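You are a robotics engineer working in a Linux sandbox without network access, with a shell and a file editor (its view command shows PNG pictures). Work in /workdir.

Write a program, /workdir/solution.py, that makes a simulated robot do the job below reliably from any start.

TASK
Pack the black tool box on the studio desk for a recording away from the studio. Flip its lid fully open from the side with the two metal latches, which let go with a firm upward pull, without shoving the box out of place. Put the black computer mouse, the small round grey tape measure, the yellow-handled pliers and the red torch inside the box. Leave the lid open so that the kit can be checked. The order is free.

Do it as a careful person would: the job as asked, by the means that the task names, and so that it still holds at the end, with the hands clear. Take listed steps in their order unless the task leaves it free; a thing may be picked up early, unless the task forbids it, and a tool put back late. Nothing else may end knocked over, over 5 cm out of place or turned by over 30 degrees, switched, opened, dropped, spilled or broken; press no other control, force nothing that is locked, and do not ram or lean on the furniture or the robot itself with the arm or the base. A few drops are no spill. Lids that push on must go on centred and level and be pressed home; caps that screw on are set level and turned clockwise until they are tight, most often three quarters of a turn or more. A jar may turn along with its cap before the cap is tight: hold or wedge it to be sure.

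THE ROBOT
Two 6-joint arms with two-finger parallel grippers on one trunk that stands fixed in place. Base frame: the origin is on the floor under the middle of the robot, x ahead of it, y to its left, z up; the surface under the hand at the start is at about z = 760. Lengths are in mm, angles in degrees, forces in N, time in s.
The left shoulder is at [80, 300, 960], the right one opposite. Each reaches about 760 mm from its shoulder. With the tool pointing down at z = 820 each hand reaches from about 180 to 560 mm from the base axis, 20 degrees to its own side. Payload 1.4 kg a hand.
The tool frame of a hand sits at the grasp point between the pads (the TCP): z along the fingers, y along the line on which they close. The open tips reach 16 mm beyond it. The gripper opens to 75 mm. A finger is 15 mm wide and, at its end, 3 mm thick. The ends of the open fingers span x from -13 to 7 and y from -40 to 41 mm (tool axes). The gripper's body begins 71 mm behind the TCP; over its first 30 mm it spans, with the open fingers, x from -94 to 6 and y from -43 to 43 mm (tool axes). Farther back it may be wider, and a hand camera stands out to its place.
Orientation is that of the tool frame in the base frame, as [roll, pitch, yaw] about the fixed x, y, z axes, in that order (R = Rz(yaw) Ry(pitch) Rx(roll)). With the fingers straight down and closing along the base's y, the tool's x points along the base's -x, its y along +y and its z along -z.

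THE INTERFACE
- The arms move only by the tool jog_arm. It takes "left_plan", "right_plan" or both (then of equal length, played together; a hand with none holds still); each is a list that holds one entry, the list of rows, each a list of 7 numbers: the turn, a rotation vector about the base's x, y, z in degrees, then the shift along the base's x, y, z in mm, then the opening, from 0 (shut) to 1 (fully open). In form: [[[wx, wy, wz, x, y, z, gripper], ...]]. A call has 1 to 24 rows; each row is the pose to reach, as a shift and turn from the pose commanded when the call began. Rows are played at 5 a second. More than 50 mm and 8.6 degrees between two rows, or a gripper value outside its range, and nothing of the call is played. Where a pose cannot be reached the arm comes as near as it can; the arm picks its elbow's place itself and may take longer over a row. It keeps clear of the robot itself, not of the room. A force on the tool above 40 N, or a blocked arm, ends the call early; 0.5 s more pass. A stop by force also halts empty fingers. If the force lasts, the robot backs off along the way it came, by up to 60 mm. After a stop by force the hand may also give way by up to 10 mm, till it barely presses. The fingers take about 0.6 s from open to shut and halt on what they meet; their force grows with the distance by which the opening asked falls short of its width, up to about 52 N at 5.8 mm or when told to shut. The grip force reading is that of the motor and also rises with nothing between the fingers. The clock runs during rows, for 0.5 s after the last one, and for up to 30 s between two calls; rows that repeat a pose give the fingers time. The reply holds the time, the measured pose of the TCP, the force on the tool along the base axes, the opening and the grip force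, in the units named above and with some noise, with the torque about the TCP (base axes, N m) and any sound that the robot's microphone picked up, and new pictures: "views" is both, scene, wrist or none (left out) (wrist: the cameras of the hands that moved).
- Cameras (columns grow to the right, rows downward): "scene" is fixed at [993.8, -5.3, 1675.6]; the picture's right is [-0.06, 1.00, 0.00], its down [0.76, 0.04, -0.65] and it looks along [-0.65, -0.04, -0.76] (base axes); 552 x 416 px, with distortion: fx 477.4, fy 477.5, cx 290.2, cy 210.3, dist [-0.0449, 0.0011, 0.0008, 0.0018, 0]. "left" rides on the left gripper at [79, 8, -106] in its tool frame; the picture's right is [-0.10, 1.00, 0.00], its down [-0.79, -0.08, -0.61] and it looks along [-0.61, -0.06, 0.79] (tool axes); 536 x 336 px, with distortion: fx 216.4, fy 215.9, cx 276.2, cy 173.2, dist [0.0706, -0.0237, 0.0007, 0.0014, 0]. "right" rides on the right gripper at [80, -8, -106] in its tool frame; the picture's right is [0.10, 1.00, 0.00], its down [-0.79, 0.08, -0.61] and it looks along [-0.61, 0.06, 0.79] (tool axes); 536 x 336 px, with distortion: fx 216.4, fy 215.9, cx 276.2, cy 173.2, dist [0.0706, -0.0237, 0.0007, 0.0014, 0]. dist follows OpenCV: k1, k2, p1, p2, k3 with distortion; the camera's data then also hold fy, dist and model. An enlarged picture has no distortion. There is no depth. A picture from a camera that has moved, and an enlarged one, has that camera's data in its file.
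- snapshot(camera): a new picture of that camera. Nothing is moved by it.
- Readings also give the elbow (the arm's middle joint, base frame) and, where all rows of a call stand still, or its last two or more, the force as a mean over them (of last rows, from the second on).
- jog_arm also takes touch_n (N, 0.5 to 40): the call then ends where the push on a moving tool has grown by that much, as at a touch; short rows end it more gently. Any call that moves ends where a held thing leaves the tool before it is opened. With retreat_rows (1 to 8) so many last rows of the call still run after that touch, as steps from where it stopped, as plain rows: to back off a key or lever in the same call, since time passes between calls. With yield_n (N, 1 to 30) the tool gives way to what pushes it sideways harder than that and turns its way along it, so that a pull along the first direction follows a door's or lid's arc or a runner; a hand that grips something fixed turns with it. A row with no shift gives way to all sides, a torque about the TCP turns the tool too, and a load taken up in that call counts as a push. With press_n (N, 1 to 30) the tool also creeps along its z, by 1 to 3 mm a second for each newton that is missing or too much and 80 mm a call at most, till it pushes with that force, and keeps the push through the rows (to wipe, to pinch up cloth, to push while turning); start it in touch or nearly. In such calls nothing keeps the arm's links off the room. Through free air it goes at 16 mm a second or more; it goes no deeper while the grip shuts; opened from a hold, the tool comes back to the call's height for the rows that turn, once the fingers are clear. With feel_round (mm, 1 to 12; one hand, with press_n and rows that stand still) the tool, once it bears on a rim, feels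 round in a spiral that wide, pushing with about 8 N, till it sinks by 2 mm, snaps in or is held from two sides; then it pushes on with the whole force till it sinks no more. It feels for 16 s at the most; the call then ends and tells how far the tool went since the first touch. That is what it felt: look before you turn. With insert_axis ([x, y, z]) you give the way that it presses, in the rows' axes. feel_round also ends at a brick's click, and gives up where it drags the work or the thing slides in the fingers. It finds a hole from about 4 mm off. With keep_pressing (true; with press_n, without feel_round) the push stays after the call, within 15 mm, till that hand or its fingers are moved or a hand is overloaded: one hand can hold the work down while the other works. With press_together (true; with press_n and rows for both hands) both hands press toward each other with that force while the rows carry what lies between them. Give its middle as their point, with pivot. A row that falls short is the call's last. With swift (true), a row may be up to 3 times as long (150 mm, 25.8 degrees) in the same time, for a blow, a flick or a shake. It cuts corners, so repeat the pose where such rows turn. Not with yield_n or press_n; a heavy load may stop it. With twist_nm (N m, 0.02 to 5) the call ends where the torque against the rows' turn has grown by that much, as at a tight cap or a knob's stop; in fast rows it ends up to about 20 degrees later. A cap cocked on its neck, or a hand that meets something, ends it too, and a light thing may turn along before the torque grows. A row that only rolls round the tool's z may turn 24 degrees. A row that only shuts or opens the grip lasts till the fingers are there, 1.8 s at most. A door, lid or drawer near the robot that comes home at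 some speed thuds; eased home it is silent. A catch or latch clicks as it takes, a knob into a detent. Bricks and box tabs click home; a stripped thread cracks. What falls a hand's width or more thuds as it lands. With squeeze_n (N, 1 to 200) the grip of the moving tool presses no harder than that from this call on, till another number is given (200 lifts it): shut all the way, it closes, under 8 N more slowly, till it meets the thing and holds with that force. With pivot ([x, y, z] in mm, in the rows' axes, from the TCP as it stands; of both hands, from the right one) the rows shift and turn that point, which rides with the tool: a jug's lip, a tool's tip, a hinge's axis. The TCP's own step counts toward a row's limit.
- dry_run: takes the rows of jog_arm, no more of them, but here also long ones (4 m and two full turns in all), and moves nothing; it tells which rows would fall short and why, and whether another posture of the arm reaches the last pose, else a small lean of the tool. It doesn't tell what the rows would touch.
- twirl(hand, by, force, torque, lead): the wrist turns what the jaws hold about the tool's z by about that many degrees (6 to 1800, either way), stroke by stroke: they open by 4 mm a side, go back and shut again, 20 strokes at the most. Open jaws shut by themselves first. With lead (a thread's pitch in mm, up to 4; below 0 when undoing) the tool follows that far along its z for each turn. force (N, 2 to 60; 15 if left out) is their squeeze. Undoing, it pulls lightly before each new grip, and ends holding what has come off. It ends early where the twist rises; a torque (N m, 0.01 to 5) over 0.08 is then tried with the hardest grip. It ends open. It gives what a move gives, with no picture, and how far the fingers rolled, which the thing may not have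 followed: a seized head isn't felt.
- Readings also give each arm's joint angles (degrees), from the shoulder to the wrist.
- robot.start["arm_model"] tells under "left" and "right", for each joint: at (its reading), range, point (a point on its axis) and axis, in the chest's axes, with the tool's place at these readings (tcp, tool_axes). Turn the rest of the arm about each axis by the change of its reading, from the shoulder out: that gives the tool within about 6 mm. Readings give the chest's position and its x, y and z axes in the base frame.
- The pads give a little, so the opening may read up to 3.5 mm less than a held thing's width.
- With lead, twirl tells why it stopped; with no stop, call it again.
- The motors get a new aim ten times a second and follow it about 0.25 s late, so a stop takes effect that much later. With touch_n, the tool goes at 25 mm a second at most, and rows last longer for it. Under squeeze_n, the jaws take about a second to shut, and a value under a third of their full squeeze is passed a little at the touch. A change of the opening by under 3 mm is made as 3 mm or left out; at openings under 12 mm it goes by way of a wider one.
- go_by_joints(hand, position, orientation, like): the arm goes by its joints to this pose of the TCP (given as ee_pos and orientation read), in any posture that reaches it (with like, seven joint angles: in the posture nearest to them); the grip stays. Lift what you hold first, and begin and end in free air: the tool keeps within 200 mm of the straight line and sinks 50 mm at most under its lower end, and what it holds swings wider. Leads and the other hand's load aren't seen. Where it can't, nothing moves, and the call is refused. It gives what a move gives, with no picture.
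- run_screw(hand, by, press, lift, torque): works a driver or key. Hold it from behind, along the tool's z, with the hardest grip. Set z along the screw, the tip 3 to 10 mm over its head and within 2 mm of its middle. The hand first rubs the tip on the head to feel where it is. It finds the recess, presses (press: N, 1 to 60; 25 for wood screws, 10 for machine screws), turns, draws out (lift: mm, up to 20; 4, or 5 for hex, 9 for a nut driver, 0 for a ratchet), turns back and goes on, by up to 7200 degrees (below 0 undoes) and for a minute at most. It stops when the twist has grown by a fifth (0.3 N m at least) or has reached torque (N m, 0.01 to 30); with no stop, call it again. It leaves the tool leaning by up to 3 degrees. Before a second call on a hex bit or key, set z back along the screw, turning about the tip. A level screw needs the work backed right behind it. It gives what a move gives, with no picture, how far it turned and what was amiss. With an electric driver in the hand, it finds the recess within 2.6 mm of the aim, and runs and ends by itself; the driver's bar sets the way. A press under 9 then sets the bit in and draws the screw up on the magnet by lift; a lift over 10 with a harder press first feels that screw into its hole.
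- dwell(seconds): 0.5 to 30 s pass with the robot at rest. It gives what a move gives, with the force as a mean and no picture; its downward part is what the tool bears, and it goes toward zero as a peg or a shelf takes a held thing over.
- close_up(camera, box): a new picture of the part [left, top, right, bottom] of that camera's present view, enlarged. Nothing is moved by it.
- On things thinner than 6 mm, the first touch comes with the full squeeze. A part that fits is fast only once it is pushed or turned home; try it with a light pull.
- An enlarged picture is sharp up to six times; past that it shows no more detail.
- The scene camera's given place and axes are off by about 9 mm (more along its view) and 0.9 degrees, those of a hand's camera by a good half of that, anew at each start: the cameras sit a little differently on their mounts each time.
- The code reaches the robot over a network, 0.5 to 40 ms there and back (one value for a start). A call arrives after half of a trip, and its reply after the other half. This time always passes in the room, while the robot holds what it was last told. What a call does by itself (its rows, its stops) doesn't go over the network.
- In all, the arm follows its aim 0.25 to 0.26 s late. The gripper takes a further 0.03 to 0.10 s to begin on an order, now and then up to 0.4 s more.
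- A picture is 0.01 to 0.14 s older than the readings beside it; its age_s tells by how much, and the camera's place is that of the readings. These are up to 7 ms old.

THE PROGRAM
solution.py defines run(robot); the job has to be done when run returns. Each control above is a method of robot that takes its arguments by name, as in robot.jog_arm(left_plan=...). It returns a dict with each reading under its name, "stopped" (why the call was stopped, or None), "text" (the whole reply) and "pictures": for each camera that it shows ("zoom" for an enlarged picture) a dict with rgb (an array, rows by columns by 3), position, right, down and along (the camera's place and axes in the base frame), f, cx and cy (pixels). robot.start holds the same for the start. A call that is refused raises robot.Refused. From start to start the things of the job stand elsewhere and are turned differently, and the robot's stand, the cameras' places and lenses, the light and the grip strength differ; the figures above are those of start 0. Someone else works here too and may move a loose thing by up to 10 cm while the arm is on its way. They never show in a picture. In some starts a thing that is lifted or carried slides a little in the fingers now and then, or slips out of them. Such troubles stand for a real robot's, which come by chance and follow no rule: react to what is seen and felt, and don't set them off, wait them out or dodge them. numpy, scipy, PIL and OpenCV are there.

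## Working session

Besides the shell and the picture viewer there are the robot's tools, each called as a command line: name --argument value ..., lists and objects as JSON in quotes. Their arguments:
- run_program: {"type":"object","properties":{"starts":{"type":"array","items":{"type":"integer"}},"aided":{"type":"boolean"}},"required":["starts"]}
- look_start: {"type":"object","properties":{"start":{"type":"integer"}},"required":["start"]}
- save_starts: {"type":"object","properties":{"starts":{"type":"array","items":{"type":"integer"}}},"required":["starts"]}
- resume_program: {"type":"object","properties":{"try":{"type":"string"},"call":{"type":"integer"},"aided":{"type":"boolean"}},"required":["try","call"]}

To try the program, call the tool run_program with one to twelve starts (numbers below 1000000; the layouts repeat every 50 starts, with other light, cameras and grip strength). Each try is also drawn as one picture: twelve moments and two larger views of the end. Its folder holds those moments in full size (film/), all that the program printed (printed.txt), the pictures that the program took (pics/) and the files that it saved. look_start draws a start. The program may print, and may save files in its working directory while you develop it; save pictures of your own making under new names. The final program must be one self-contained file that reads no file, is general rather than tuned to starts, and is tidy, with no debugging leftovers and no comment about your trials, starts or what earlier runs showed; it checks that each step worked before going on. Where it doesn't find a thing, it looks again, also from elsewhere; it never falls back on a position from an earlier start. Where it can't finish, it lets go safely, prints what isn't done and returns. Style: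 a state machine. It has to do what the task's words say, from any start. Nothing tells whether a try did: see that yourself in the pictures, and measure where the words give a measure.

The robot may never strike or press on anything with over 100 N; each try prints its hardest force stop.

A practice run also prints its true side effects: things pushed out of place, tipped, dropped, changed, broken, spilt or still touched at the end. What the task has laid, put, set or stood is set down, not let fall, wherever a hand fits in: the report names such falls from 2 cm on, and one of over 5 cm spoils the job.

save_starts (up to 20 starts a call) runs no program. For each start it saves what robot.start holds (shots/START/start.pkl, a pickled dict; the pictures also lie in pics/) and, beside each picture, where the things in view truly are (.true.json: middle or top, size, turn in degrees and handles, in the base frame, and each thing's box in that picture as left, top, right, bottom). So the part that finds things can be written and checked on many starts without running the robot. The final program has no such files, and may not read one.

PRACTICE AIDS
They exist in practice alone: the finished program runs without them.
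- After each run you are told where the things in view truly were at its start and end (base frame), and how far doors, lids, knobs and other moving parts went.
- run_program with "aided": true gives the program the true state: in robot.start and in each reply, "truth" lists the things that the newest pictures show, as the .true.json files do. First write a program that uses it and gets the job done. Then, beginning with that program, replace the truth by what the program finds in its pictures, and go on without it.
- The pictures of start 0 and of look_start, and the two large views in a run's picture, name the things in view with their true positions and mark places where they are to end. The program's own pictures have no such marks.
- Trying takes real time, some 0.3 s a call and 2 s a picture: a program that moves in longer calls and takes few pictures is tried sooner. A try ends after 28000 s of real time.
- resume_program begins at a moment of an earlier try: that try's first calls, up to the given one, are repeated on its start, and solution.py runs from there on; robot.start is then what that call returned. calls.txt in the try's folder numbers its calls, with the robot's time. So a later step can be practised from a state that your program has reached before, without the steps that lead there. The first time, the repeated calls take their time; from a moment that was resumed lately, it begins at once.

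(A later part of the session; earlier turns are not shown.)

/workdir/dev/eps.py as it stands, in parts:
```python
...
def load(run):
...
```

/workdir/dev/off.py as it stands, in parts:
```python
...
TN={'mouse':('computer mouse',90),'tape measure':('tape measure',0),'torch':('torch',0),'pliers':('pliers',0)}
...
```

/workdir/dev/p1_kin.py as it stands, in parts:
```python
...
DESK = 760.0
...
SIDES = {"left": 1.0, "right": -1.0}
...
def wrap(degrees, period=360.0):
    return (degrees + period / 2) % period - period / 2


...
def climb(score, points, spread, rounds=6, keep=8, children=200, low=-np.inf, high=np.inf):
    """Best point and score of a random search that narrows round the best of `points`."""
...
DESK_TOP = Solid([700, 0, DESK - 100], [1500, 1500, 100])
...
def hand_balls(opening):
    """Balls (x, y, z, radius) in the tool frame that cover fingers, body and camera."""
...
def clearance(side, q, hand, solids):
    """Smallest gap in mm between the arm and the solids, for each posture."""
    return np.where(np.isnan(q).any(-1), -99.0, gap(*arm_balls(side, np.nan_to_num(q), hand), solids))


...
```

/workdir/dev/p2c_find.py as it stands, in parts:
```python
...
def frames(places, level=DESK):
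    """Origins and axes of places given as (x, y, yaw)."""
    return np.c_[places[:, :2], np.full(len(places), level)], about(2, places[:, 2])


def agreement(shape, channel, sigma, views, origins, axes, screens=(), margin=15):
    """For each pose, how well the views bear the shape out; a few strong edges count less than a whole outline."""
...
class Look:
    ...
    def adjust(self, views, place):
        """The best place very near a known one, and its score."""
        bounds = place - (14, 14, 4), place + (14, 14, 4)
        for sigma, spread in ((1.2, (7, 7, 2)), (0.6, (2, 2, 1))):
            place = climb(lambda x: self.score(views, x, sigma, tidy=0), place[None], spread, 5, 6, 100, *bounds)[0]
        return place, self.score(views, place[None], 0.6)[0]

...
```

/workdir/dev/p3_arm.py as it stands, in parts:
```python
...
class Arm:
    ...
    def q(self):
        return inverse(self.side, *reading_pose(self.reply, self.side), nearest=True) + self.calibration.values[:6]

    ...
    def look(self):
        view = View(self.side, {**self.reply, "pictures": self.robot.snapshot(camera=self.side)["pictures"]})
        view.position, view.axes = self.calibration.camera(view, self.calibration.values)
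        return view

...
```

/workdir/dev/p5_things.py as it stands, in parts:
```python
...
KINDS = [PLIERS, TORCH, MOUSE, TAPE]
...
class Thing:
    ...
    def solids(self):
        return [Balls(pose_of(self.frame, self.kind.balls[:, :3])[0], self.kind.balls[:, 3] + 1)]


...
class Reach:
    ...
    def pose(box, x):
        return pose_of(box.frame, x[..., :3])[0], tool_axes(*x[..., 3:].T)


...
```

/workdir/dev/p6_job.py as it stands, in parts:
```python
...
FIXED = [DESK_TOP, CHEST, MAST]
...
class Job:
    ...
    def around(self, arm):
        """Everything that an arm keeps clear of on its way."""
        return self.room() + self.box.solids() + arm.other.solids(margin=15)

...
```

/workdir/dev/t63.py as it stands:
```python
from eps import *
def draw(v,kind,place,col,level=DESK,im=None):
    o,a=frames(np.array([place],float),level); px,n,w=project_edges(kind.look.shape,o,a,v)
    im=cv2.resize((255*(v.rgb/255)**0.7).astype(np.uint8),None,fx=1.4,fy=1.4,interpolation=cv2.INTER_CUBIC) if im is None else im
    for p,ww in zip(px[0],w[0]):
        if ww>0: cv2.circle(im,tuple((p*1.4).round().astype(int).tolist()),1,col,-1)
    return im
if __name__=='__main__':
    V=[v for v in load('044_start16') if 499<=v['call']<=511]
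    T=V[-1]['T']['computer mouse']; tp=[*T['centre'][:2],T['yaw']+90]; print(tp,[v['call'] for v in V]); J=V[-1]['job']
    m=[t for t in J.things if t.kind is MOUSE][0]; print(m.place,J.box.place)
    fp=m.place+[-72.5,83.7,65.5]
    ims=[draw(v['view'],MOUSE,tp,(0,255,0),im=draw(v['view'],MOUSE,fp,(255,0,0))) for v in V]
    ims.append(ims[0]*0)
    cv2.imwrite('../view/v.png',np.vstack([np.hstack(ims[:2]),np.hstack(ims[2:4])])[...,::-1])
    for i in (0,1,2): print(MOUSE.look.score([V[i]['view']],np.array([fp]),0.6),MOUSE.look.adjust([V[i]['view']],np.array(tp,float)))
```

run_program --starts '[7,4]' --aided true

```text
start 7: the program ran to its end; ended at 627 s after 312 calls; force stops 2, the hardest at 40 N; side effects: tape measure is still touched; pliers was dropped, not set down; pliers was let fall 9 cm into its place; picture: runs/050_start7/film.png
truly, at the start (base frame, mm): tool box lid middle [575.0, -3.0, 927.0], turned to -0.0 degrees (shut 0.0, open 105.0); computer mouse middle [576.0, -388.0, 779.0], turned -54.0 degrees; tool box middle [574.0, -3.0, 821.0], turned 89.0 degrees; tape measure middle [341.0, 234.0, 793.0], turned -109.0 degrees; pliers middle [399.0, -444.0, 768.0], turned -61.0 degrees; torch middle [325.0, 7.0, 782.0], turned -124.0 degrees; notepad middle [430.0, 430.0, 764.0], turned -90.0 degrees; water bottle middle [640.0, 390.0, 866.0], turned -90.0 degrees; tumbler middle [540.0, -510.0, 806.0], turned -90.0 degrees; lid middle [640.0, 390.0, 970.0], turned -90.0 degrees; controller record key middle [720.0, -284.0, 794.0], slid to -0.0 (shut 0.0, open 3.0); controller play key middle [720.0, -318.0, 794.0], slid to -0.0 (shut 0.0, open 3.0); controller arm key middle [720.0, -250.0, 794.0], slid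 to -0.0 (shut 0.0, open 3.0); controller stop key middle [720.0, -352.0, 794.0], slid to -0.0 (shut 0.0, open 3.0); controller undo key middle [720.0, -386.0, 794.0], slid to -0.0 (shut 0.0, open 3.0); controller bounce key middle [720.0, -420.0, 794.0], slid to -0.0 (shut 0.0, open 3.0)
truly, at the end (base frame, mm): tool box lid middle [392.0, 2.0, 977.0], turned to 105.0 degrees (shut 0.0, open 105.0); computer mouse middle [576.0, -388.0, 779.0], turned -54.0 degrees; tool box middle [567.0, -1.0, 822.0], turned 89.0 degrees; tape measure middle [320.0, 192.0, 869.0], turned -111.0 degrees; pliers middle [387.0, -429.0, 768.0], turned -61.0 degrees; torch middle [325.0, 7.0, 782.0], turned -124.0 degrees; notepad middle [430.0, 430.0, 764.0], turned -90.0 degrees; lid middle [640.0, 390.0, 970.0], turned -90.0 degrees; water bottle middle [640.0, 390.0, 866.0], turned -90.0 degrees
truly, parts that move: tool box lid turns from 0 (shut) to 105 (open) degrees: -0 at the start, -0 to 105 on the way, 105 at the end; controller record key slides from 0 (shut) to 3 (open) mm: -0 at the start, -0 to -0 on the way, -0 at the end; controller play key slides from 0 (shut) to 3 (open) mm: -0 at the start, -0 to -0 on the way, -0 at the end; controller arm key slides from 0 (shut) to 3 (open) mm: -0 at the start, -0 to -0 on the way, -0 at the end; controller stop key slides from 0 (shut) to 3 (open) mm: -0 at the start, -0 to -0 on the way, -0 at the end; controller undo key slides from 0 (shut) to 3 (open) mm: -0 at the start, -0 to -0 on the way, -0 at the end; controller bounce key slides from 0 (shut) to 3 (open) mm: -0 at the start, -0 to -0 on the way, -0 at the end; interface mute key slides from 0 (shut) to 3 (open) mm: -0 at the start, -0 to -0 on the way, -0 at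 the end
ver [-2.1 -1.4  0.1] 0.61 rival [-0. -0. -0.] 0.61 true z [-2. 17.] tilt 1 [ 8.9 -2.9  0.6]
  grip 50.4 [ 3.3 -3.3  3.8]
  call 211 STOP row 4 (right hand): the held thing left the tool
put: the right arm met something on its way
== 211 recover t 434
  slipped at [ 397.4 -406.3  889.1] 0.0 true z [-2. 17.] tilt 1 [-3.1 12.1  0.6]
box fit [ 0.2 -0.2  0.7] 103.76 0.29 0.21
box fit [ 3.6 -4.8  1.2] 104.21 0.34 0.22
torch Packing right [   0.1   14.4  -26.8    9.2   73.2 -111.2   33.7   51.5   84.7   40.9    5.1] -12.05 fall 29.68
mouse Packing right [  -0.6    5.    -3.8    1.8   90.  -124.    -0.8   55.7   87.1   36.5   -5.6] -5.26 fall 30.98
  hover [ 4.8 -4.5 -3.5] 0.42 rival [ 3.3  2.1 -2.3] 0.43 true z [ 0. 38.] tilt 0 [ 5.5  8.7 -4.6]
pick: the fingers met something over the mouse
== 241 recover t 512
box fit [-1.   7.8 -1.2] 104.82 0.3 0.19
box fit [ 6.3  1.4 -2.4] 105.25 0.35 0.21
tape measure Packing right [   0.6   28.3   -4.     0.5   89.8 -119.5  -15.7   59.5   82.9   37.8   -7.8] 6.66 fall 19.64
  hover [ 2.7  3.5 -0.3] 0.39 rival [  -0.    -0.  -180.2] 0.39 true z [ 0. 67.] tilt 1 [-1.2 -0.8  2.4]
  grip 31.9 [8.7 0.3 7.4]
  held up [ -0.6  -4.5 -16.9] true z [ 72. 141.] tilt 3 
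pick: the tape measure met something
== 270 recover t 600
  over 31.7 true z [ 73. 144.] tilt 4 
  held up [ -3.3  -5.1 -14.3] true z [ 73. 144.] tilt 4 
recover: the tape measure met something
== 276 recover t 607
  over 31.7 true z [ 74. 144.] tilt 4 
  held up [ -3.2  -5.3 -14.2] true z [ 74. 144.] tilt 4 
recover: the tape measure met something
== 282 recover t 610
  over 31.7 true z [ 74. 144.] tilt 4 
  held up [ -3.3  -5.4 -14.1] true z [ 74. 144.] tilt 4 
recover: the tape measure met something
== 288 recover t 613
  over 31.7 true z [ 74. 144.] tilt 4 
  held up [ -3.2  -5.5 -14. ] true z [ 74. 144.] tilt 4 
recover: the tape measure met something
== 294 recover t 617
  over 31.7 true z [ 74. 144.] tilt 4 
  held up [ -3.   -5.8 -13.8] true z [ 74. 144.] tilt 4 
recover: the tape measure met something
== 300 recover t 620
  over 31.7 true z [ 74. 144.] tilt 4 
  held up [ -3.   -5.9 -13.7] true z [ 74. 144.] tilt 4 
recover: the tape measure met something
== 306 recover t 624
  over 31.7 true z [ 74. 145.] tilt 4 
  held up [ -2.9  -6.  -13.6] true z [ 74. 145.] tilt 4 
recover: the tape measure met something
== 312 recover t 627
Not done: the pliers is not in the box; the torch is not in the box; the mouse is not in the box; the tape measure is not in the box.

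start 4: the program ran to its end; ended at 677 s after 313 calls; force stops 0; side effects: none; picture: runs/050_start4/film.png
truly, at the start (base frame, mm): tool box lid middle [445.0, 45.0, 927.0], turned to -0.0 degrees (shut 0.0, open 105.0); computer mouse middle [438.0, -287.0, 779.0], turned -99.0 degrees; tool box middle [446.0, 45.0, 821.0], turned -93.0 degrees; tape measure middle [261.0, 66.0, 793.0], turned -42.0 degrees; pliers middle [421.0, -385.0, 768.0], turned -14.0 degrees; torch middle [260.0, -228.0, 782.0], turned 77.0 degrees; notepad middle [380.0, 430.0, 764.0], turned -90.0 degrees; water bottle middle [590.0, 390.0, 866.0], turned -90.0 degrees; lid middle [590.0, 390.0, 970.0], turned -90.0 degrees; tumbler middle [490.0, -510.0, 806.0], turned -90.0 degrees; controller play key middle [670.0, -318.0, 794.0], slid to -0.0 (shut 0.0, open 3.0); controller record key middle [670.0, -284.0, 794.0], slid to -0.0 (shut 0.0, open 3.0); controller stop key middle [670.0, -352.0, 794.0], slid to -0.0 (shut 0.0, open 3.0); controller arm key middle [670.0, -250.0, 794.0], slid to -0.0 (shut 0.0, open 3.0); controller undo key middle [670.0, -386.0, 794.0], slid to -0.0 (shut 0.0, open 3.0); controller bounce key middle [670.0, -420.0, 794.0], slid to -0.0 (shut 0.0, open 3.0)
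truly, at the end (base frame, mm): tool box lid middle [606.0, 37.0, 977.0], turned to 105.0 degrees (shut 0.0, open 105.0); computer mouse middle [410.0, -12.0, 794.0], turned -160.0 degrees; tool box middle [432.0, 46.0, 821.0], turned -93.0 degrees; tape measure middle [396.0, 138.0, 797.0], turned 159.0 degrees; pliers middle [435.0, 74.0, 772.0], turned 68.0 degrees; torch middle [482.0, 40.0, 785.0], turned 86.0 degrees; lid middle [590.0, 390.0, 970.0], turned -90.0 degrees; notepad middle [380.0, 430.0, 764.0], turned -90.0 degrees; tumbler middle [490.0, -510.0, 806.0], turned -90.0 degrees; water bottle middle [590.0, 390.0, 866.0], turned -90.0 degrees; mug middle [520.0, -630.0, 807.0], turned -30.0 degrees
truly, parts that move: tool box lid turns from 0 (shut) to 105 (open) degrees: -0 at the start, -0 to 105 on the way, 105 at the end; controller play key slides from 0 (shut) to 3 (open) mm: -0 at the start, -0 to -0 on the way, -0 at the end; controller record key slides from 0 (shut) to 3 (open) mm: -0 at the start, -0 to -0 on the way, -0 at the end; controller stop key slides from 0 (shut) to 3 (open) mm: -0 at the start, -0 to -0 on the way, -0 at the end; controller arm key slides from 0 (shut) to 3 (open) mm: -0 at the start, -0 to -0 on the way, -0 at the end; controller undo key slides from 0 (shut) to 3 (open) mm: -0 at the start, -0 to -0 on the way, -0 at the end; controller bounce key slides from 0 (shut) to 3 (open) mm: -0 at the start, -0 to -0 on the way, -0 at the end; interface mute key slides from 0 (shut) to 3 (open) mm: -0 at the start, -0 to -0 on the way, -0 at the end
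68 box [ -0.2 -13. ] 0.0
148 pushed [ 0.7 -4.  15.4] | lid 105.0 z 1 199 box [ -0.1 -14. ] 0.0
box fit [ 1.2 -3.9  0.6] 104.18 0.36 0.27
158 end | lid 105.0 z 1 199 box [ -0.2 -14. ] 0.0
pliers Packing right [ -1.   17.3   0.4  -1.3  90.  -31.6 -14.5   2.5  67.3  17.3   0.5] 23.99 fall 0.04
  hover [-0.3 -3.4  1. ] 0.61 rival [-0.  -0.1 -0.2] 0.61 true z [-2. 17.] tilt 1 [6.1 4.1 1.1]
  grip 48.9 [ 1.8 -1.6  0.3]
  over 48.5 true z [129. 156.] tilt 4 
  set 48.5 [ 1.1 -0.6  9.4] true z [ 2. 28.] tilt 3 
  left true z [ 2. 21.] tilt 1 [4.2 5.7 0.5]
  spot 2 True pliers [ 1.4 -0.8 -0.9] 0.73 true z [ 2. 21.] tilt 1 [2.8 6.5 1.4]
torch Packing right [ -0.   16.4  10.   -2.7  90.    1.8  50.   21.3  85.4  16.7 -15.8] 23.08 fall 0.34
  hover [-3.8 -0.3  0.4] 0.61 rival [-0.1  0.1 -0. ] 0.61 true z [ 0. 44.] tilt 0 [4.8 5.7 0.1]
  grip 29.2 [-1.2 -0.4  0.7]
  over 29.2 true z [126. 187.] tilt 25 
  set 29.2 [-0.1 -0.4  4.2] true z [-3. 57.] tilt 25 
  left true z [-7. 57.] tilt 36 [-17.3   9.1   0.4]
  spot 2 True torch [-9.1 -3.7  1.3] 0.68 true z [-7. 57.] tilt 36 [-8.1 12.8 -0.9]
mouse Packing right [ -0.7   1.2   1.1  -4.3  90.   46.6 -20.9  26.7 -64.4  -8.9   7.7] 18.8 fall 10.95
  hover [-2.   0.6 -4. ] 0.56 rival [ 0.4 -0.3 -3.2] 0.57 true z [ 0. 38.] tilt 0 [ 4.3 10.5  2.3]
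  grip 60.5 [-0.9  0.4 -0.2]
  over 59.6 true z [133. 201.] tilt 15 
  set 59.6 [-0.3 -1.8  4.9] true z [ 2. 69.] tilt 15 
  left true z [-10.  78.] tilt 36 [-8.5  3.7 -6.1]
  spot 2 True mouse [ -1.7  22.5 349. ] 0.39 true z [-10.  78.] tilt 36 [ -6.8 -18.8   4.9]
  spot 3 True mouse [ -7.5  -3.4 352.7] 0.41 true z [-10.  78.] tilt 36 [-1.   7.1  1.2]
tape measure Packing right [  0.3   0.2  11.9   4.   81.2 -99.3 -49.4  21.8 -43.    0.   14. ] -12.08 fall 0.41
tape measure Packing right [  0.6   0.2  11.9   4.   79.5 -80.9 -44.2  35.9 -23.9   0.1  16.9] -12.53 fall 0.81
  hover [-4.9 -2.4  3. ] 0.27 rival [ 4.7 -3.5  0.8] 0.27 true z [ 0. 67.] tilt 1 [ 1.6  7.1 -0.4]
  grip 31.9 [-2.  -2.1 -6.8]
  over 31.9 true z [127. 201.] tilt 15 
  set 31.9 [-0.7  5.7 13. ] true z [ 7. 80.] tilt 17 
  left true z [ 4. 71.] tilt 1 [-9.2 14.4  2.6]
  spot 2 True tape measure [ 0.4 10.4  0.8] 0.35 true z [ 4. 71.] tilt 1 [-9.5  4.   1.7]
  spot 3 True tape measure [ -1.2   6.7 177.5] 0.37 true z [ 4. 71.] tilt 1 [  -8.     7.7 -174.9]
== 301 finish t 637
box fit [-1.4  5.4 -2.4] 100.43 0.29 0.19
box fit [-4.1  4.2 -0.8] 107.84 0.39 0.24
== 313 done t 677
The kit is in the box and the lid is open.
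```

```bash
cd /workdir; head -52 runs/050_start7/printed.txt | cut -c1-180; echo; head -32 runs/050_start4/printed.txt | cut -c1-180
```

```text
== 0 survey t 0
matches 543 box [568.7  -8.9  88.3] 0.6
brink 227.47 -4.4
pliers [ 392.1 -439.8  298.3] 0.74 [ 6.9 -4.2  0.7]
torch [320.1   5.7 235.6] 0.8 [4.9 1.3 0.4]
mouse [ 565.7 -392.3   44.1] 0.56 [10.3  4.3 -8.1]
tape measure [339.4 231.3 248.9] 0.59 [1.6 2.7 2.1]
pliers Packing right [  -0.7   13.    -1.4   -6.4   80.6 -113.1   25.8   11.    87.4   42.1    0.7] -9.55 fall 33.5
torch Packing right [   0.4   13.5  -28.1    8.3   89.1 -110.4   19.1   54.3   85.9   43.4    0.7] -11.32 fall 33.06
mouse Packing right [  -0.5    6.8   -3.4    3.2   82.1 -123.4   23.6   56.6   88.2   36.9   -0.1] -7.03 fall 31.42
tape measure Packing right [   0.7   29.9   -4.     0.5   89.8 -129.1   -6.7   67.7   82.2   35.5   -4.3] 2.58 fall 27.79
== 48 unlatch t 85
lift left 18 [ -0.9 -18.2 -17.6 -10.5   1.4] 17 Knock [  0.1   8.7   7.8 -83.1] 9
  pull 11 rise 6 21.1
  pull 11 rise 6 21.1
  call 87 STOP row 2 (right hand): the force on the tool passed its limit at 40 N
88 blow 0 width 22.1 | lid -0.0 z 1 1 box [18.1 -4.5] 3.0
unlatch: the carry bar is not in the hand
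== 95 recover t 193
  anchor left [-14.3  -8.2  -7.5] [ 0.5  2.7 -1.7]
box fit [0.4 6.9 3.2] 0.93 0.37 0
== 106 unlatch t 210
lift right 18 [  0.9 -16.7 -19.7 -13.2  -2.4] 17 Knock [ 0.8 -8.6  8.5 93. ] 9
  pull 11 rise 7 21.1
  call 138 STOP row 3 (left hand): the force on the tool passed its limit at 40 N
139 blow 1 width 21.8 | lid 2.3 z 1 9 box [-9.2 17.9] -1.0
  pull 9 rise 12 22.1
157 set back [-9.8  4.3  0.7] latched False | lid 2.4 z 1 10 box [1.9 6. ] 0.0
  anchor right [ -8.8   9.5 -15.2] [0.8 3.  1.5]
box fit [ 5.5 -2.  -0. ] 1.45 0.37 0.28
== 164 open_lid t 319
lift right 103 [ -0.9  21.1 -23.   12.3  -2.9] 14 None
  pull 9 rise 13 21.8
181 lifted 22.1 [-4.5 -0.8  9.9] | lid 96.0 z 1 206 box [1.9 7. ] 0.0
186 left | lid 105.0 z 1 199 box [1.9 7. ] 0.0
box fit [-6.5  3.6 -0.9] 103.92 0.32 0.2
193 end | lid 105.0 z 1 199 box [1.8 7.1] 0.0
pliers Packing right [  -0.9    8.1    1.    -4.7   90.  -109.8    8.4   47.6   89.2   37.    -4.1] -6.21 fall 34.35
  hover [-2.1 -1.4  0.1] 0.61 rival [-0. -0. -0.] 0.61 true z [-2. 17.] tilt 1 [ 8.9 -2.9  0.6]
  grip 50.4 [ 3.3 -3.3  3.8]
  call 211 STOP row 4 (right hand): the held thing left the tool
put: the right arm met something on its way
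== 211 recover t 434
  slipped at [ 397.4 -406.3  889.1] 0.0 true z [-2. 17.] tilt 1 [-3.1 12.1  0.6]
box fit [ 0.2 -0.2  0.7] 103.76 0.29 0.21
box fit [ 3.6 -4.8  1.2] 104.21 0.34 0.22
torch Packing right [   0.1   14.4  -26.8    9.2   73.2 -111.2   33.7   51.5   84.7   40.9    5.1] -12.05 fall 29.68
mouse Packing right [  -0.6    5.    -3.8    1.8   90.  -124.    -0.8   55.7   87.1   36.5   -5.6] -5.26 fall 30.98
  hover [ 4.8 -4.5 -3.5] 0.42 rival [ 3.3  2.1 -2.3] 0.43 true z [ 0. 38.] tilt 0 [ 5.5  8.7 -4.6]
pick: the fingers met something over the mouse
== 241 recover t 512
box fit [-1.   7.8 -1.2] 104.82 0.3 0.19

== 0 survey t 0
matches 790 box [451.8  34.6 265.2] 0.64
brink 185.47 -4.4
pliers [ 415.2 -385.7  343.9] 0.77 [5.8 0.7 2.1]
torch [ 259.  -233.4   76.6] 0.74 [1.  5.4 0.4]
mouse [ 435.7 -298.1   -7.3] 0.63 [ 2.3 11.1 -1.7]
tape measure [264.3  61.3 315.4] 0.6 [-3.3  4.7  2.6]
pliers Packing right [ -0.8  19.1   0.5  -1.2  90.  -17.1  -0.3  16.9  59.7  19.    0. ] 23.68 fall 0.17
torch Packing right [ -0.9  11.4   3.9  -5.2  90.   -9.    4.9  11.1 107.   11.5  -8.5] 23.91 fall 0.11
mouse Packing right [ -0.7  28.8  -0.3  -2.3  89.3 -78.4  -2.8   4.4  65.2  28.8  -0.2] 23.73 fall 0.04
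tape measure Staging left [ -0.2   5.5  11.9  -4.   90.  280.  114.3 -89.9] -7.51 fall 0.0
== 48 unlatch t 86
lift left 18 [  0.9 -12.1   7.6  25.1   0.5] 16 Flick [ -0.9  19.3  15.3 -82. ] 2
  pull 11 rise 5 22.1
  pull 11 rise 6 22.3
95 blow 0 width 19.9 | lid 24.8 z 1 89 box [  0.9 -11. ] 0.0
  pull 11 rise 18 22.3
111 set back [-10.8   0.4  -0. ] latched False | lid 2.2 z 1 9 box [  0.9 -11. ] 0.0
box fit [-3.2  1.4  1.2] 3.34 0.35 0.26
== 119 open_lid t 240
lift left 20 [  0.2 -18.2   6.6  22.8  -1.3] 16 (array([  8.2, -10. ,   2. ,   2. ,  -7.5,  21.9, -89.6]), 21)
  pull 11 rise 16 22.3
138 lifted 22.3 [-1.4 -4.9 -4.3] | lid 16.4 z 1 61 box [ -0.2 -13. ] 0.0
141 under [ 0.6 -2.5 -1.7] | lid 18.5 z 1 68 box [ -0.2 -13. ] 0.0
145 left | lid 18.5 z 1 68 box [ -0.2 -13. ] 0.0
148 pushed [ 0.7 -4.  15.4] | lid 105.0 z 1 199 box [ -0.1 -14. ] 0.0
box fit [ 1.2 -3.9  0.6] 104.18 0.36 0.27
158 end | lid 105.0 z 1 199 box [ -0.2 -14. ] 0.0
pliers Packing right [ -1.   17.3   0.4  -1.3  90.  -31.6 -14.5   2.5  67.3  17.3   0.5] 23.99 fall 0.04
  hover [-0.3 -3.4  1. ] 0.61 rival [-0.  -0.1 -0.2] 0.61 true z [-2. 17.] tilt 1 [6.1 4.1 1.1]
  grip 48.9 [ 1.8 -1.6  0.3]
  over 48.5 true z [129. 156.] tilt 4 
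```

View /workdir/runs/050_start7/film.png

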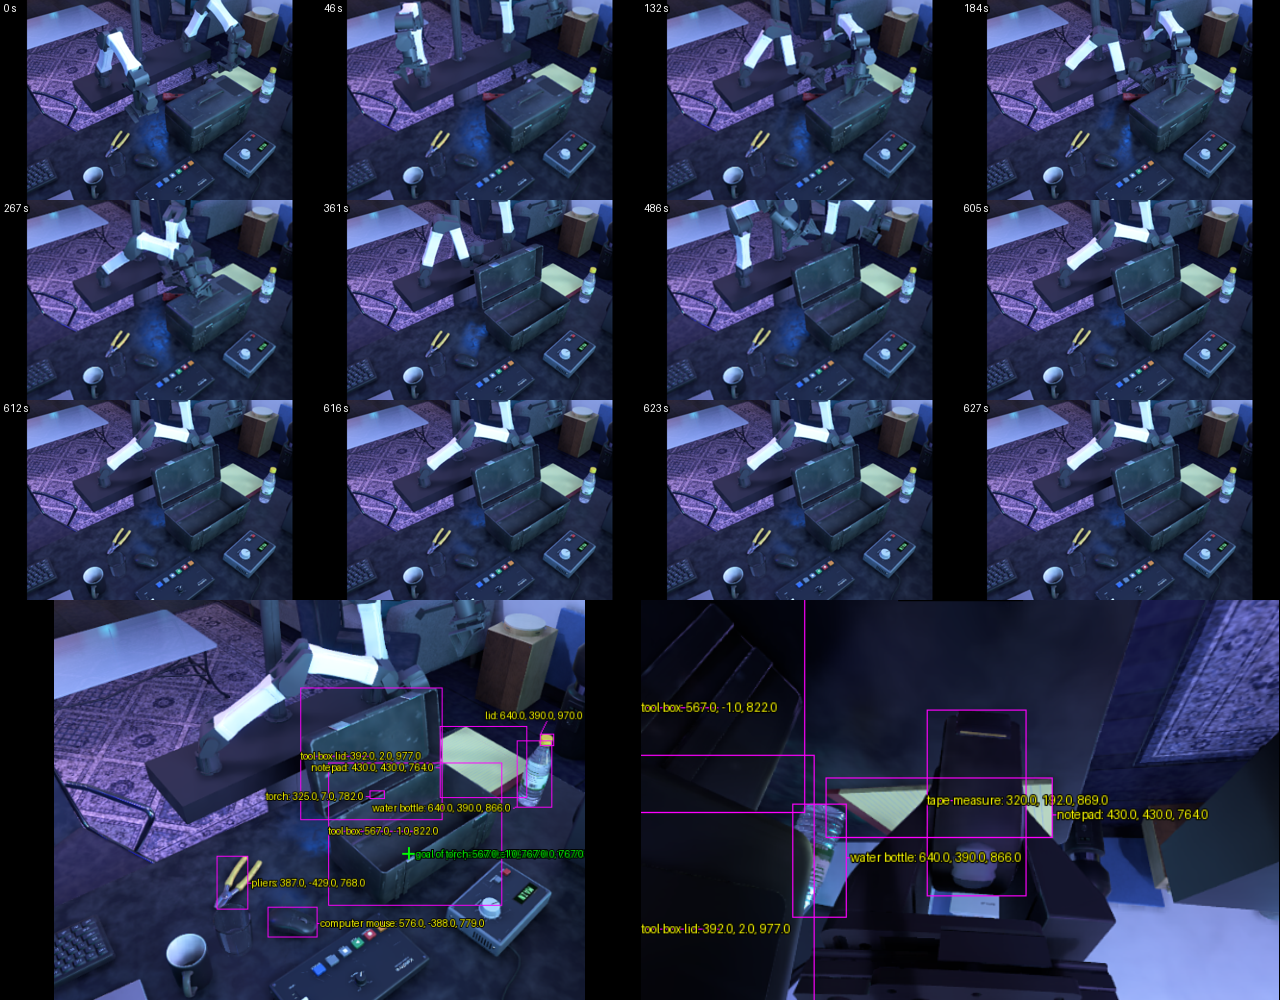

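```bash
cd /workdir/dev; export OMP_NUM_THREADS=1; cat > t68.py <<'E'
# t68.py RUN FROM TO : jog log in calibrated joints
from eps import *
def job_at(run,c):
    st,log=pickle.load(open('../runs/%s/log.pkl'%run,'rb')); ck=pickle.load(open('../runs/%s/ckpt.pkl'%run,'rb'))
    class U(pickle.Unpickler):
        def persistent_load(s,p): return None if p in('robot','view') else st if p=='reply' else globals()[p[6:]] if p.startswith('class:') else [k for k in KINDS if k.name==p[5:]][0]
        def find_class(s,m,n): return globals()[n] if n in globals() and isinstance(globals()[n],type) else super().find_class(m,n)
    k=[x for x in ck if x[0]<=c][-1]
    return U(io.BytesIO(k[2])).load()[0],log,ck[0][0]
if __name__=='__main__':
  run=sys.argv[1]
  for a,b in zip(map(int,sys.argv[2::2]),map(int,sys.argv[3::2])):
    J,log,base=job_at(run,b)
    for c in range(a,b+1):
        n,kw,r=log[c-base-1]
        if n!='jog_arm': print(c,n,kw); continue
        for s in SIDES:
            if s+'_plan' in kw:
                arm=J.arms[s]; arm.reply=r; rows=kw[s+'_plan'][0]
                others=[x for x in J.around(arm) if x is not DESK_TOP]
                print(c,s[0],len(rows),np.array(rows[-1][3:6]).round().astype(int),'at',arm.pose[0].round().astype(int),'q',arm.q.round().astype(int),'F',np.round(r[s+'_force']).astype(int),'w',arm.width,r[s+'_grasp_force'],'gap',round(float(clearance(s,arm.q,hand_balls(arm.width),J.box.solids()+FIXED[1:]+arm.other.solids()))),'STOP' if r['stopped'] else '')
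    print()
E
python3 t68.py 050_start7 198 211 231 241 255 272
```

```text
198 r 24 [  98 -202 -155] at [ 448 -336 1048] q [ -2   1  94  47  -4 -15] F [-2  0  1] w 74.9 0.1 gap 75 
199 r 16 [ -70  -93 -179] at [ 381 -424  877] q [-24  20 104  48  -4  37] F [-1  0  2] w 74.9 0.0 gap 127 
200 r 1 [ 1  0 -8] at [ 380 -424  869] q [-24  21 105  48  -4  38] F [ 2 -2  1] w 74.9 0.1 gap 126 
201 snapshot {'camera': 'right'}
202 snapshot {'camera': 'scene'}
203 r 6 [  2  -9 -60] at [ 381 -432  809] q [-25  28 110  36  -4  37] F [-1  2  3] w 72.0 0.1 gap 136 
204 r 1 [4 0 0] at [ 381 -431  806] q [-25  28 110  36  -4  36] F [-2  1  1] w 72.0 0.0 gap 136 
205 r 1 [ 3 -1  1] at [ 384 -433  807] q [-25  29 109  35  -4  37] F [-2  0  0] w 72.0 0.1 gap 137 
206 r 5 [ -2  -3 -32] at [ 386 -436  779] q [-25  33 110  30  -4  37] F [-1  2  2] w 72.0 0.0 gap 134 
207 r 7 [-4  1 -5] at [ 383 -435  774] q [-25  33 111  30  -4  36] F [1 0 4] w 50.4 26.1 gap 133 
208 r 12 [  3   9 104] at [ 378 -427  863] q [-24  22 105  47  -4  37] F [ 0 -1 -4] w 50.4 26.0 gap 130 
209 snapshot {'camera': 'scene'}
210 dwell {'seconds': 0.5}
211 r 24 [151 285  85] at [ 397 -407  889] q [-21  22  99  51   0  25] F [-2  0  0] w 18.7 0.1 gap 131 STOP

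231 l 18 [-114  153   14] at [ 291  433 1083] q [ 30 -10  90  75   0   0] F [ 0 -2 -5] w 74.6 0.2 gap 149 
232 r 20 [ 167 -284 -354] at [ 558 -392  873] q [ -7  64  30  79   2 -52] F [4 0 1] w 74.9 0.1 gap 91 
233 r 1 [0 0 2] at [ 557 -392  867] q [ -7  64  32  78   2 -51] F [6 0 0] w 74.9 0.1 gap 91 
234 snapshot {'camera': 'right'}
235 snapshot {'camera': 'scene'}
236 r 5 [ 12  -3 -63] at [ 570 -396  805] q [ -7  71  33  70   1 -48] F [12 -1 -1] w 74.9 0.1 gap 80 
237 r 1 [-1  0  5] at [ 565 -395  803] q [ -7  70  34  70   1 -48] F [ 0  0 -1] w 74.9 0.0 gap 80 
238 r 1 [ 4 -1  8] at [ 570 -396  811] q [ -7  70  33  70   1 -48] F [ 9  0 -1] w 74.9 0.1 gap 82 
239 r 1 [-2  2 -3] at [ 567 -396  809] q [ -7  70  34  70   1 -48] F [-2  0 -2] w 74.9 0.0 gap 82 
240 r 1 [ 1  0 -3] at [ 567 -396  809] q [ -7  70  34  70   1 -48] F [-2  0  0] w 74.9 0.0 gap 82 
241 r 4 [  2   1 -32] at [ 573 -396  789] q [ -7  71  36  66   1 -48] F [-4  1  2] w 74.9 0.1 gap 80 

255 dwell {'seconds': 0.5}
256 l 24 [-86 231 -91] at [ 334  394 1104] q [17 -8 85 74 -3 26] F [4 1 5] w 74.6 0.1 gap 149 
257 l 8 [-43  37 -19] at [ 292  433 1085] q [ 30 -10  90  75   0   0] F [4 1 4] w 74.6 0.1 gap 149 
258 r 24 [ 96 269  77] at [ 545  -37 1114] q [17 27 65 33 26 59] F [0 0 0] w 74.9 0.1 gap 49 
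259 r 24 [-249  306  -83] at [ 309  272 1037] q [67 43 48 32  1 -5] F [1 1 2] w 74.9 0.1 gap 23 
260 r 8 [  18  -79 -161] at [318 195 880] q [63 52 55 44 -1 -7] F [-1 -1  2] w 74.9 0.1 gap 13 
261 r 1 [ 0 -2 -4] at [317 192 874] q [63 52 55 44 -1 -7] F [-2 -4  0] w 74.9 0.0 gap 12 
262 snapshot {'camera': 'right'}
263 snapshot {'camera': 'scene'}
264 r 8 [ 16  30 -50] at [335 220 821] q [63 65 43 44 -1 -7] F [ -8 -13  -2] w 57.1 0.1 gap 19 
265 r 1 [1 1 1] at [336 221 822] q [63 67 39 46 -1 -7] F [ -7 -14   0] w 57.1 0.0 gap 18 
266 r 11 [  6  12 -27] at [343 234 796] q [63 77 25 50 -1 -7] F [-4 -7  1] w 57.1 0.0 gap 25 
267 r 7 [0 0 0] at [341 230 785] q [63 77 27 49 -1 -7] F [3 5 0] w 31.9 31.2 gap 27 
268 r 18 [-18 -33  90] at [321 192 858] q [63 56 52 46 -1 -7] F [ 2  6 -3] w 31.9 30.6 gap 9 
269 snapshot {'camera': 'scene'}
270 r 18 [ 20  37 -82] at [341 229 789] q [63 76 28 49 -1 -7] F [-4 -8 -1] w 31.7 30.2 gap 26 
271 r 3 [0 0 0] at [341 229 789] q [63 76 28 49 -1 -7] F [-4 -7 -2] w 31.7 30.6 gap 26 
272 r 16 [-21 -38  85] at [318 192 861] q [63 55 53 45 -1 -7] F [ 3 10 -1] w 31.7 30.2 gap 10 
```

```bash
cd /workdir/dev; export OMP_NUM_THREADS=1; cat > t69.py <<'E'
from eps import *
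from t63 import draw
ims=[]
for run in sys.argv[1:]:
    for v in load(run):
        if v['state']!='pick': continue
        J=v['job']; th=J.thing; look=th.kind.look; V=[v['view']]
        p3,s3=look.adjust(V,th.place)
        def sc(x,sig): o,a=frames(x); o[:,2]+=x[:,3]; return agreement(look.shape,look.channel,sig,V,o,a)
        x=np.r_[p3,0]; lo,hi=x-(20,20,8,25),x+(20,20,8,25)
        for sig,sp in ((1.2,(6,6,3,8)),(0.6,(3,3,1.5,4))): x,s=climb(lambda x:sc(x,sig),x[None],sp,8,8,200,lo,hi)
        T=v['T'].get(TN[th.kind.name][0]); tp=np.array([*T['centre'][:2],T['yaw']+TN[th.kind.name][1]])
        print(run,v['call'],th.kind.name[:5],V[0].side[0],'q',V[0].q.round().astype(int),'true-3d',wrap(tp-p3),round(s3,2),'true-4d',wrap(tp-x[:3]),'z',round(x[3],1),round(s,2))
        if run=='050_start7': ims.append(draw(V[0],th.kind,x[:3],(0,255,0),DESK+x[3],draw(V[0],th.kind,p3,(255,0,0))))
if ims: cv2.imwrite('../view/v.png',np.vstack([np.hstack(ims[:2]),np.hstack([ims[2],ims[2]*0])])[...,::-1])
st,log=pickle.load(open('../runs/050_start7/log.pkl','rb'))
print([t for t in log[208][2]['truth'] if t['name']=='pliers'])
E
python3 t69.py 044_start16 038_start34 050_start4 050_start7; cat t58.py
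```

```text
044_start16 452 plier r q [-20  21 108  60   5  35] true-3d [ 0.8 -1.6 -1.1] 0.68 true-4d [ 0.3 -0.9 -1.2] z -3.3 0.7
044_start16 489 torch l q [-58  40  75  47   3 -77] true-3d [-15.7 -11.7  -1.5] 0.4 true-4d [-10.5  -8.   -2.5] z -5.0 0.57
044_start16 503 mouse l q [-58  62  37  78 -10 -80] true-3d [ -49.2 -115.9  -41.7] 0.22 true-4d [ -49.  -115.9  -41.7] z 0.7 0.22
044_start16 516 tape  l q [-46  16 106  56   5 -93] true-3d [ 2.9 -7.2  1.3] 0.34 true-4d [ 1.3 -9.5  0. ] z -7.9 0.38
044_start16 558 torch l q [-57  58  45  73 -10 -73] true-3d [-1.1 -5.4 -1.6] 0.62 true-4d [-1.4 -6.2 -1.6] z 3.5 0.65
038_start34 52 tape  l q [-30   0 127  28  -4  18] true-3d [ 5.8 -8.5  1.4] 0.35 true-4d [ 5.2 -8.1  1.2] z -1.2 0.35
050_start4 165 plier r q [-13  13 117  32   2   4] true-3d [6.1 4.1 1.1] 0.61 true-4d [6.5 4.1 1.2] z 1.0 0.62
050_start4 198 torch r q [  6   0 131  52  21 -69] true-3d [4.9 5.7 0.1] 0.61 true-4d [4.9 5.8 0.1] z 0.7 0.61
050_start4 230 mouse r q [ 0 33 87 57  3  8] true-3d [ 4.3 10.5  2.3] 0.56 true-4d [ 5.4 10.6  5.7] z 2.2 0.57
050_start4 266 tape  r q [ 64  55  49  86   6 -70] true-3d [ 1.7  7.  -0.5] 0.27 true-4d [-4.8  8.6 -3.9] z 9.4 0.32
050_start7 201 plier r q [-22  21 103  46  -6  34] true-3d [ 9.  -3.   0.5] 0.61 true-4d [ 8.1 -1.3  0.5] z -2.5 0.62
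050_start7 234 mouse r q [ -5  64  31  77  -1 -55] true-3d [ 5.6  9.  -4.6] 0.42 true-4d [2.9 8.  1.1] z -3.1 0.44
050_start7 262 tape  r q [ 65  52  54  43  -3 -11] true-3d [-1.1 -0.8  2.5] 0.39 true-4d [-2.9 -5.1  2.6] z -4.3 0.42
[{'name': 'pliers', 'centre': [390.0, -439.0, 856.0], 'size': [173.0, 40.0, 16.0], 'yaw': -61.0, 'tilt': 1, 'foot_top_z': [847.0, 865.0], 'handles': [[377.0, -400.0, 856.0]]}]
# replay the aim bookkeeping from a log: prints reading - assumed aim after each jog
from off import *
run,base=sys.argv[1],int(sys.argv[2]); a,b=int(sys.argv[3]),int(sys.argv[4])
s,log=pickle.load(open('../runs/%s/log.pkl'%run,'rb'))
aim={side:reading_pose(s,side) for side in SIDES}
for i,(n,k,r) in enumerate(log):
    c=i+1+base
    if n!='jog_arm': continue
    out=[]
    for side in SIDES:
        if side+'_plan' in k:
            row=np.array(k[side+'_plan'][0][-1]); aim[side]=aim[side][0]+row[3:6],rotmat(row[:3])@aim[side][1]
        p=reading_pose(r,side)
        if r['stopped']: aim[side]=p
        out.append('%s%s %s %.1f F%s'%(side[0],'*' if side+'_plan' in k else ' ',(p[0]-aim[side][0]).round().astype(int),np.linalg.norm(rotvec(p[1]@aim[side][1].T)),np.round(r[side+'_force']).astype(int)))
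    ex=[l[:160] for l in r['text'].split('\n') if 'out of reach' in l or 'leant' in l or l.startswith('stopped')]
    if a<=c<=b: print(c,*out,*ex)
```

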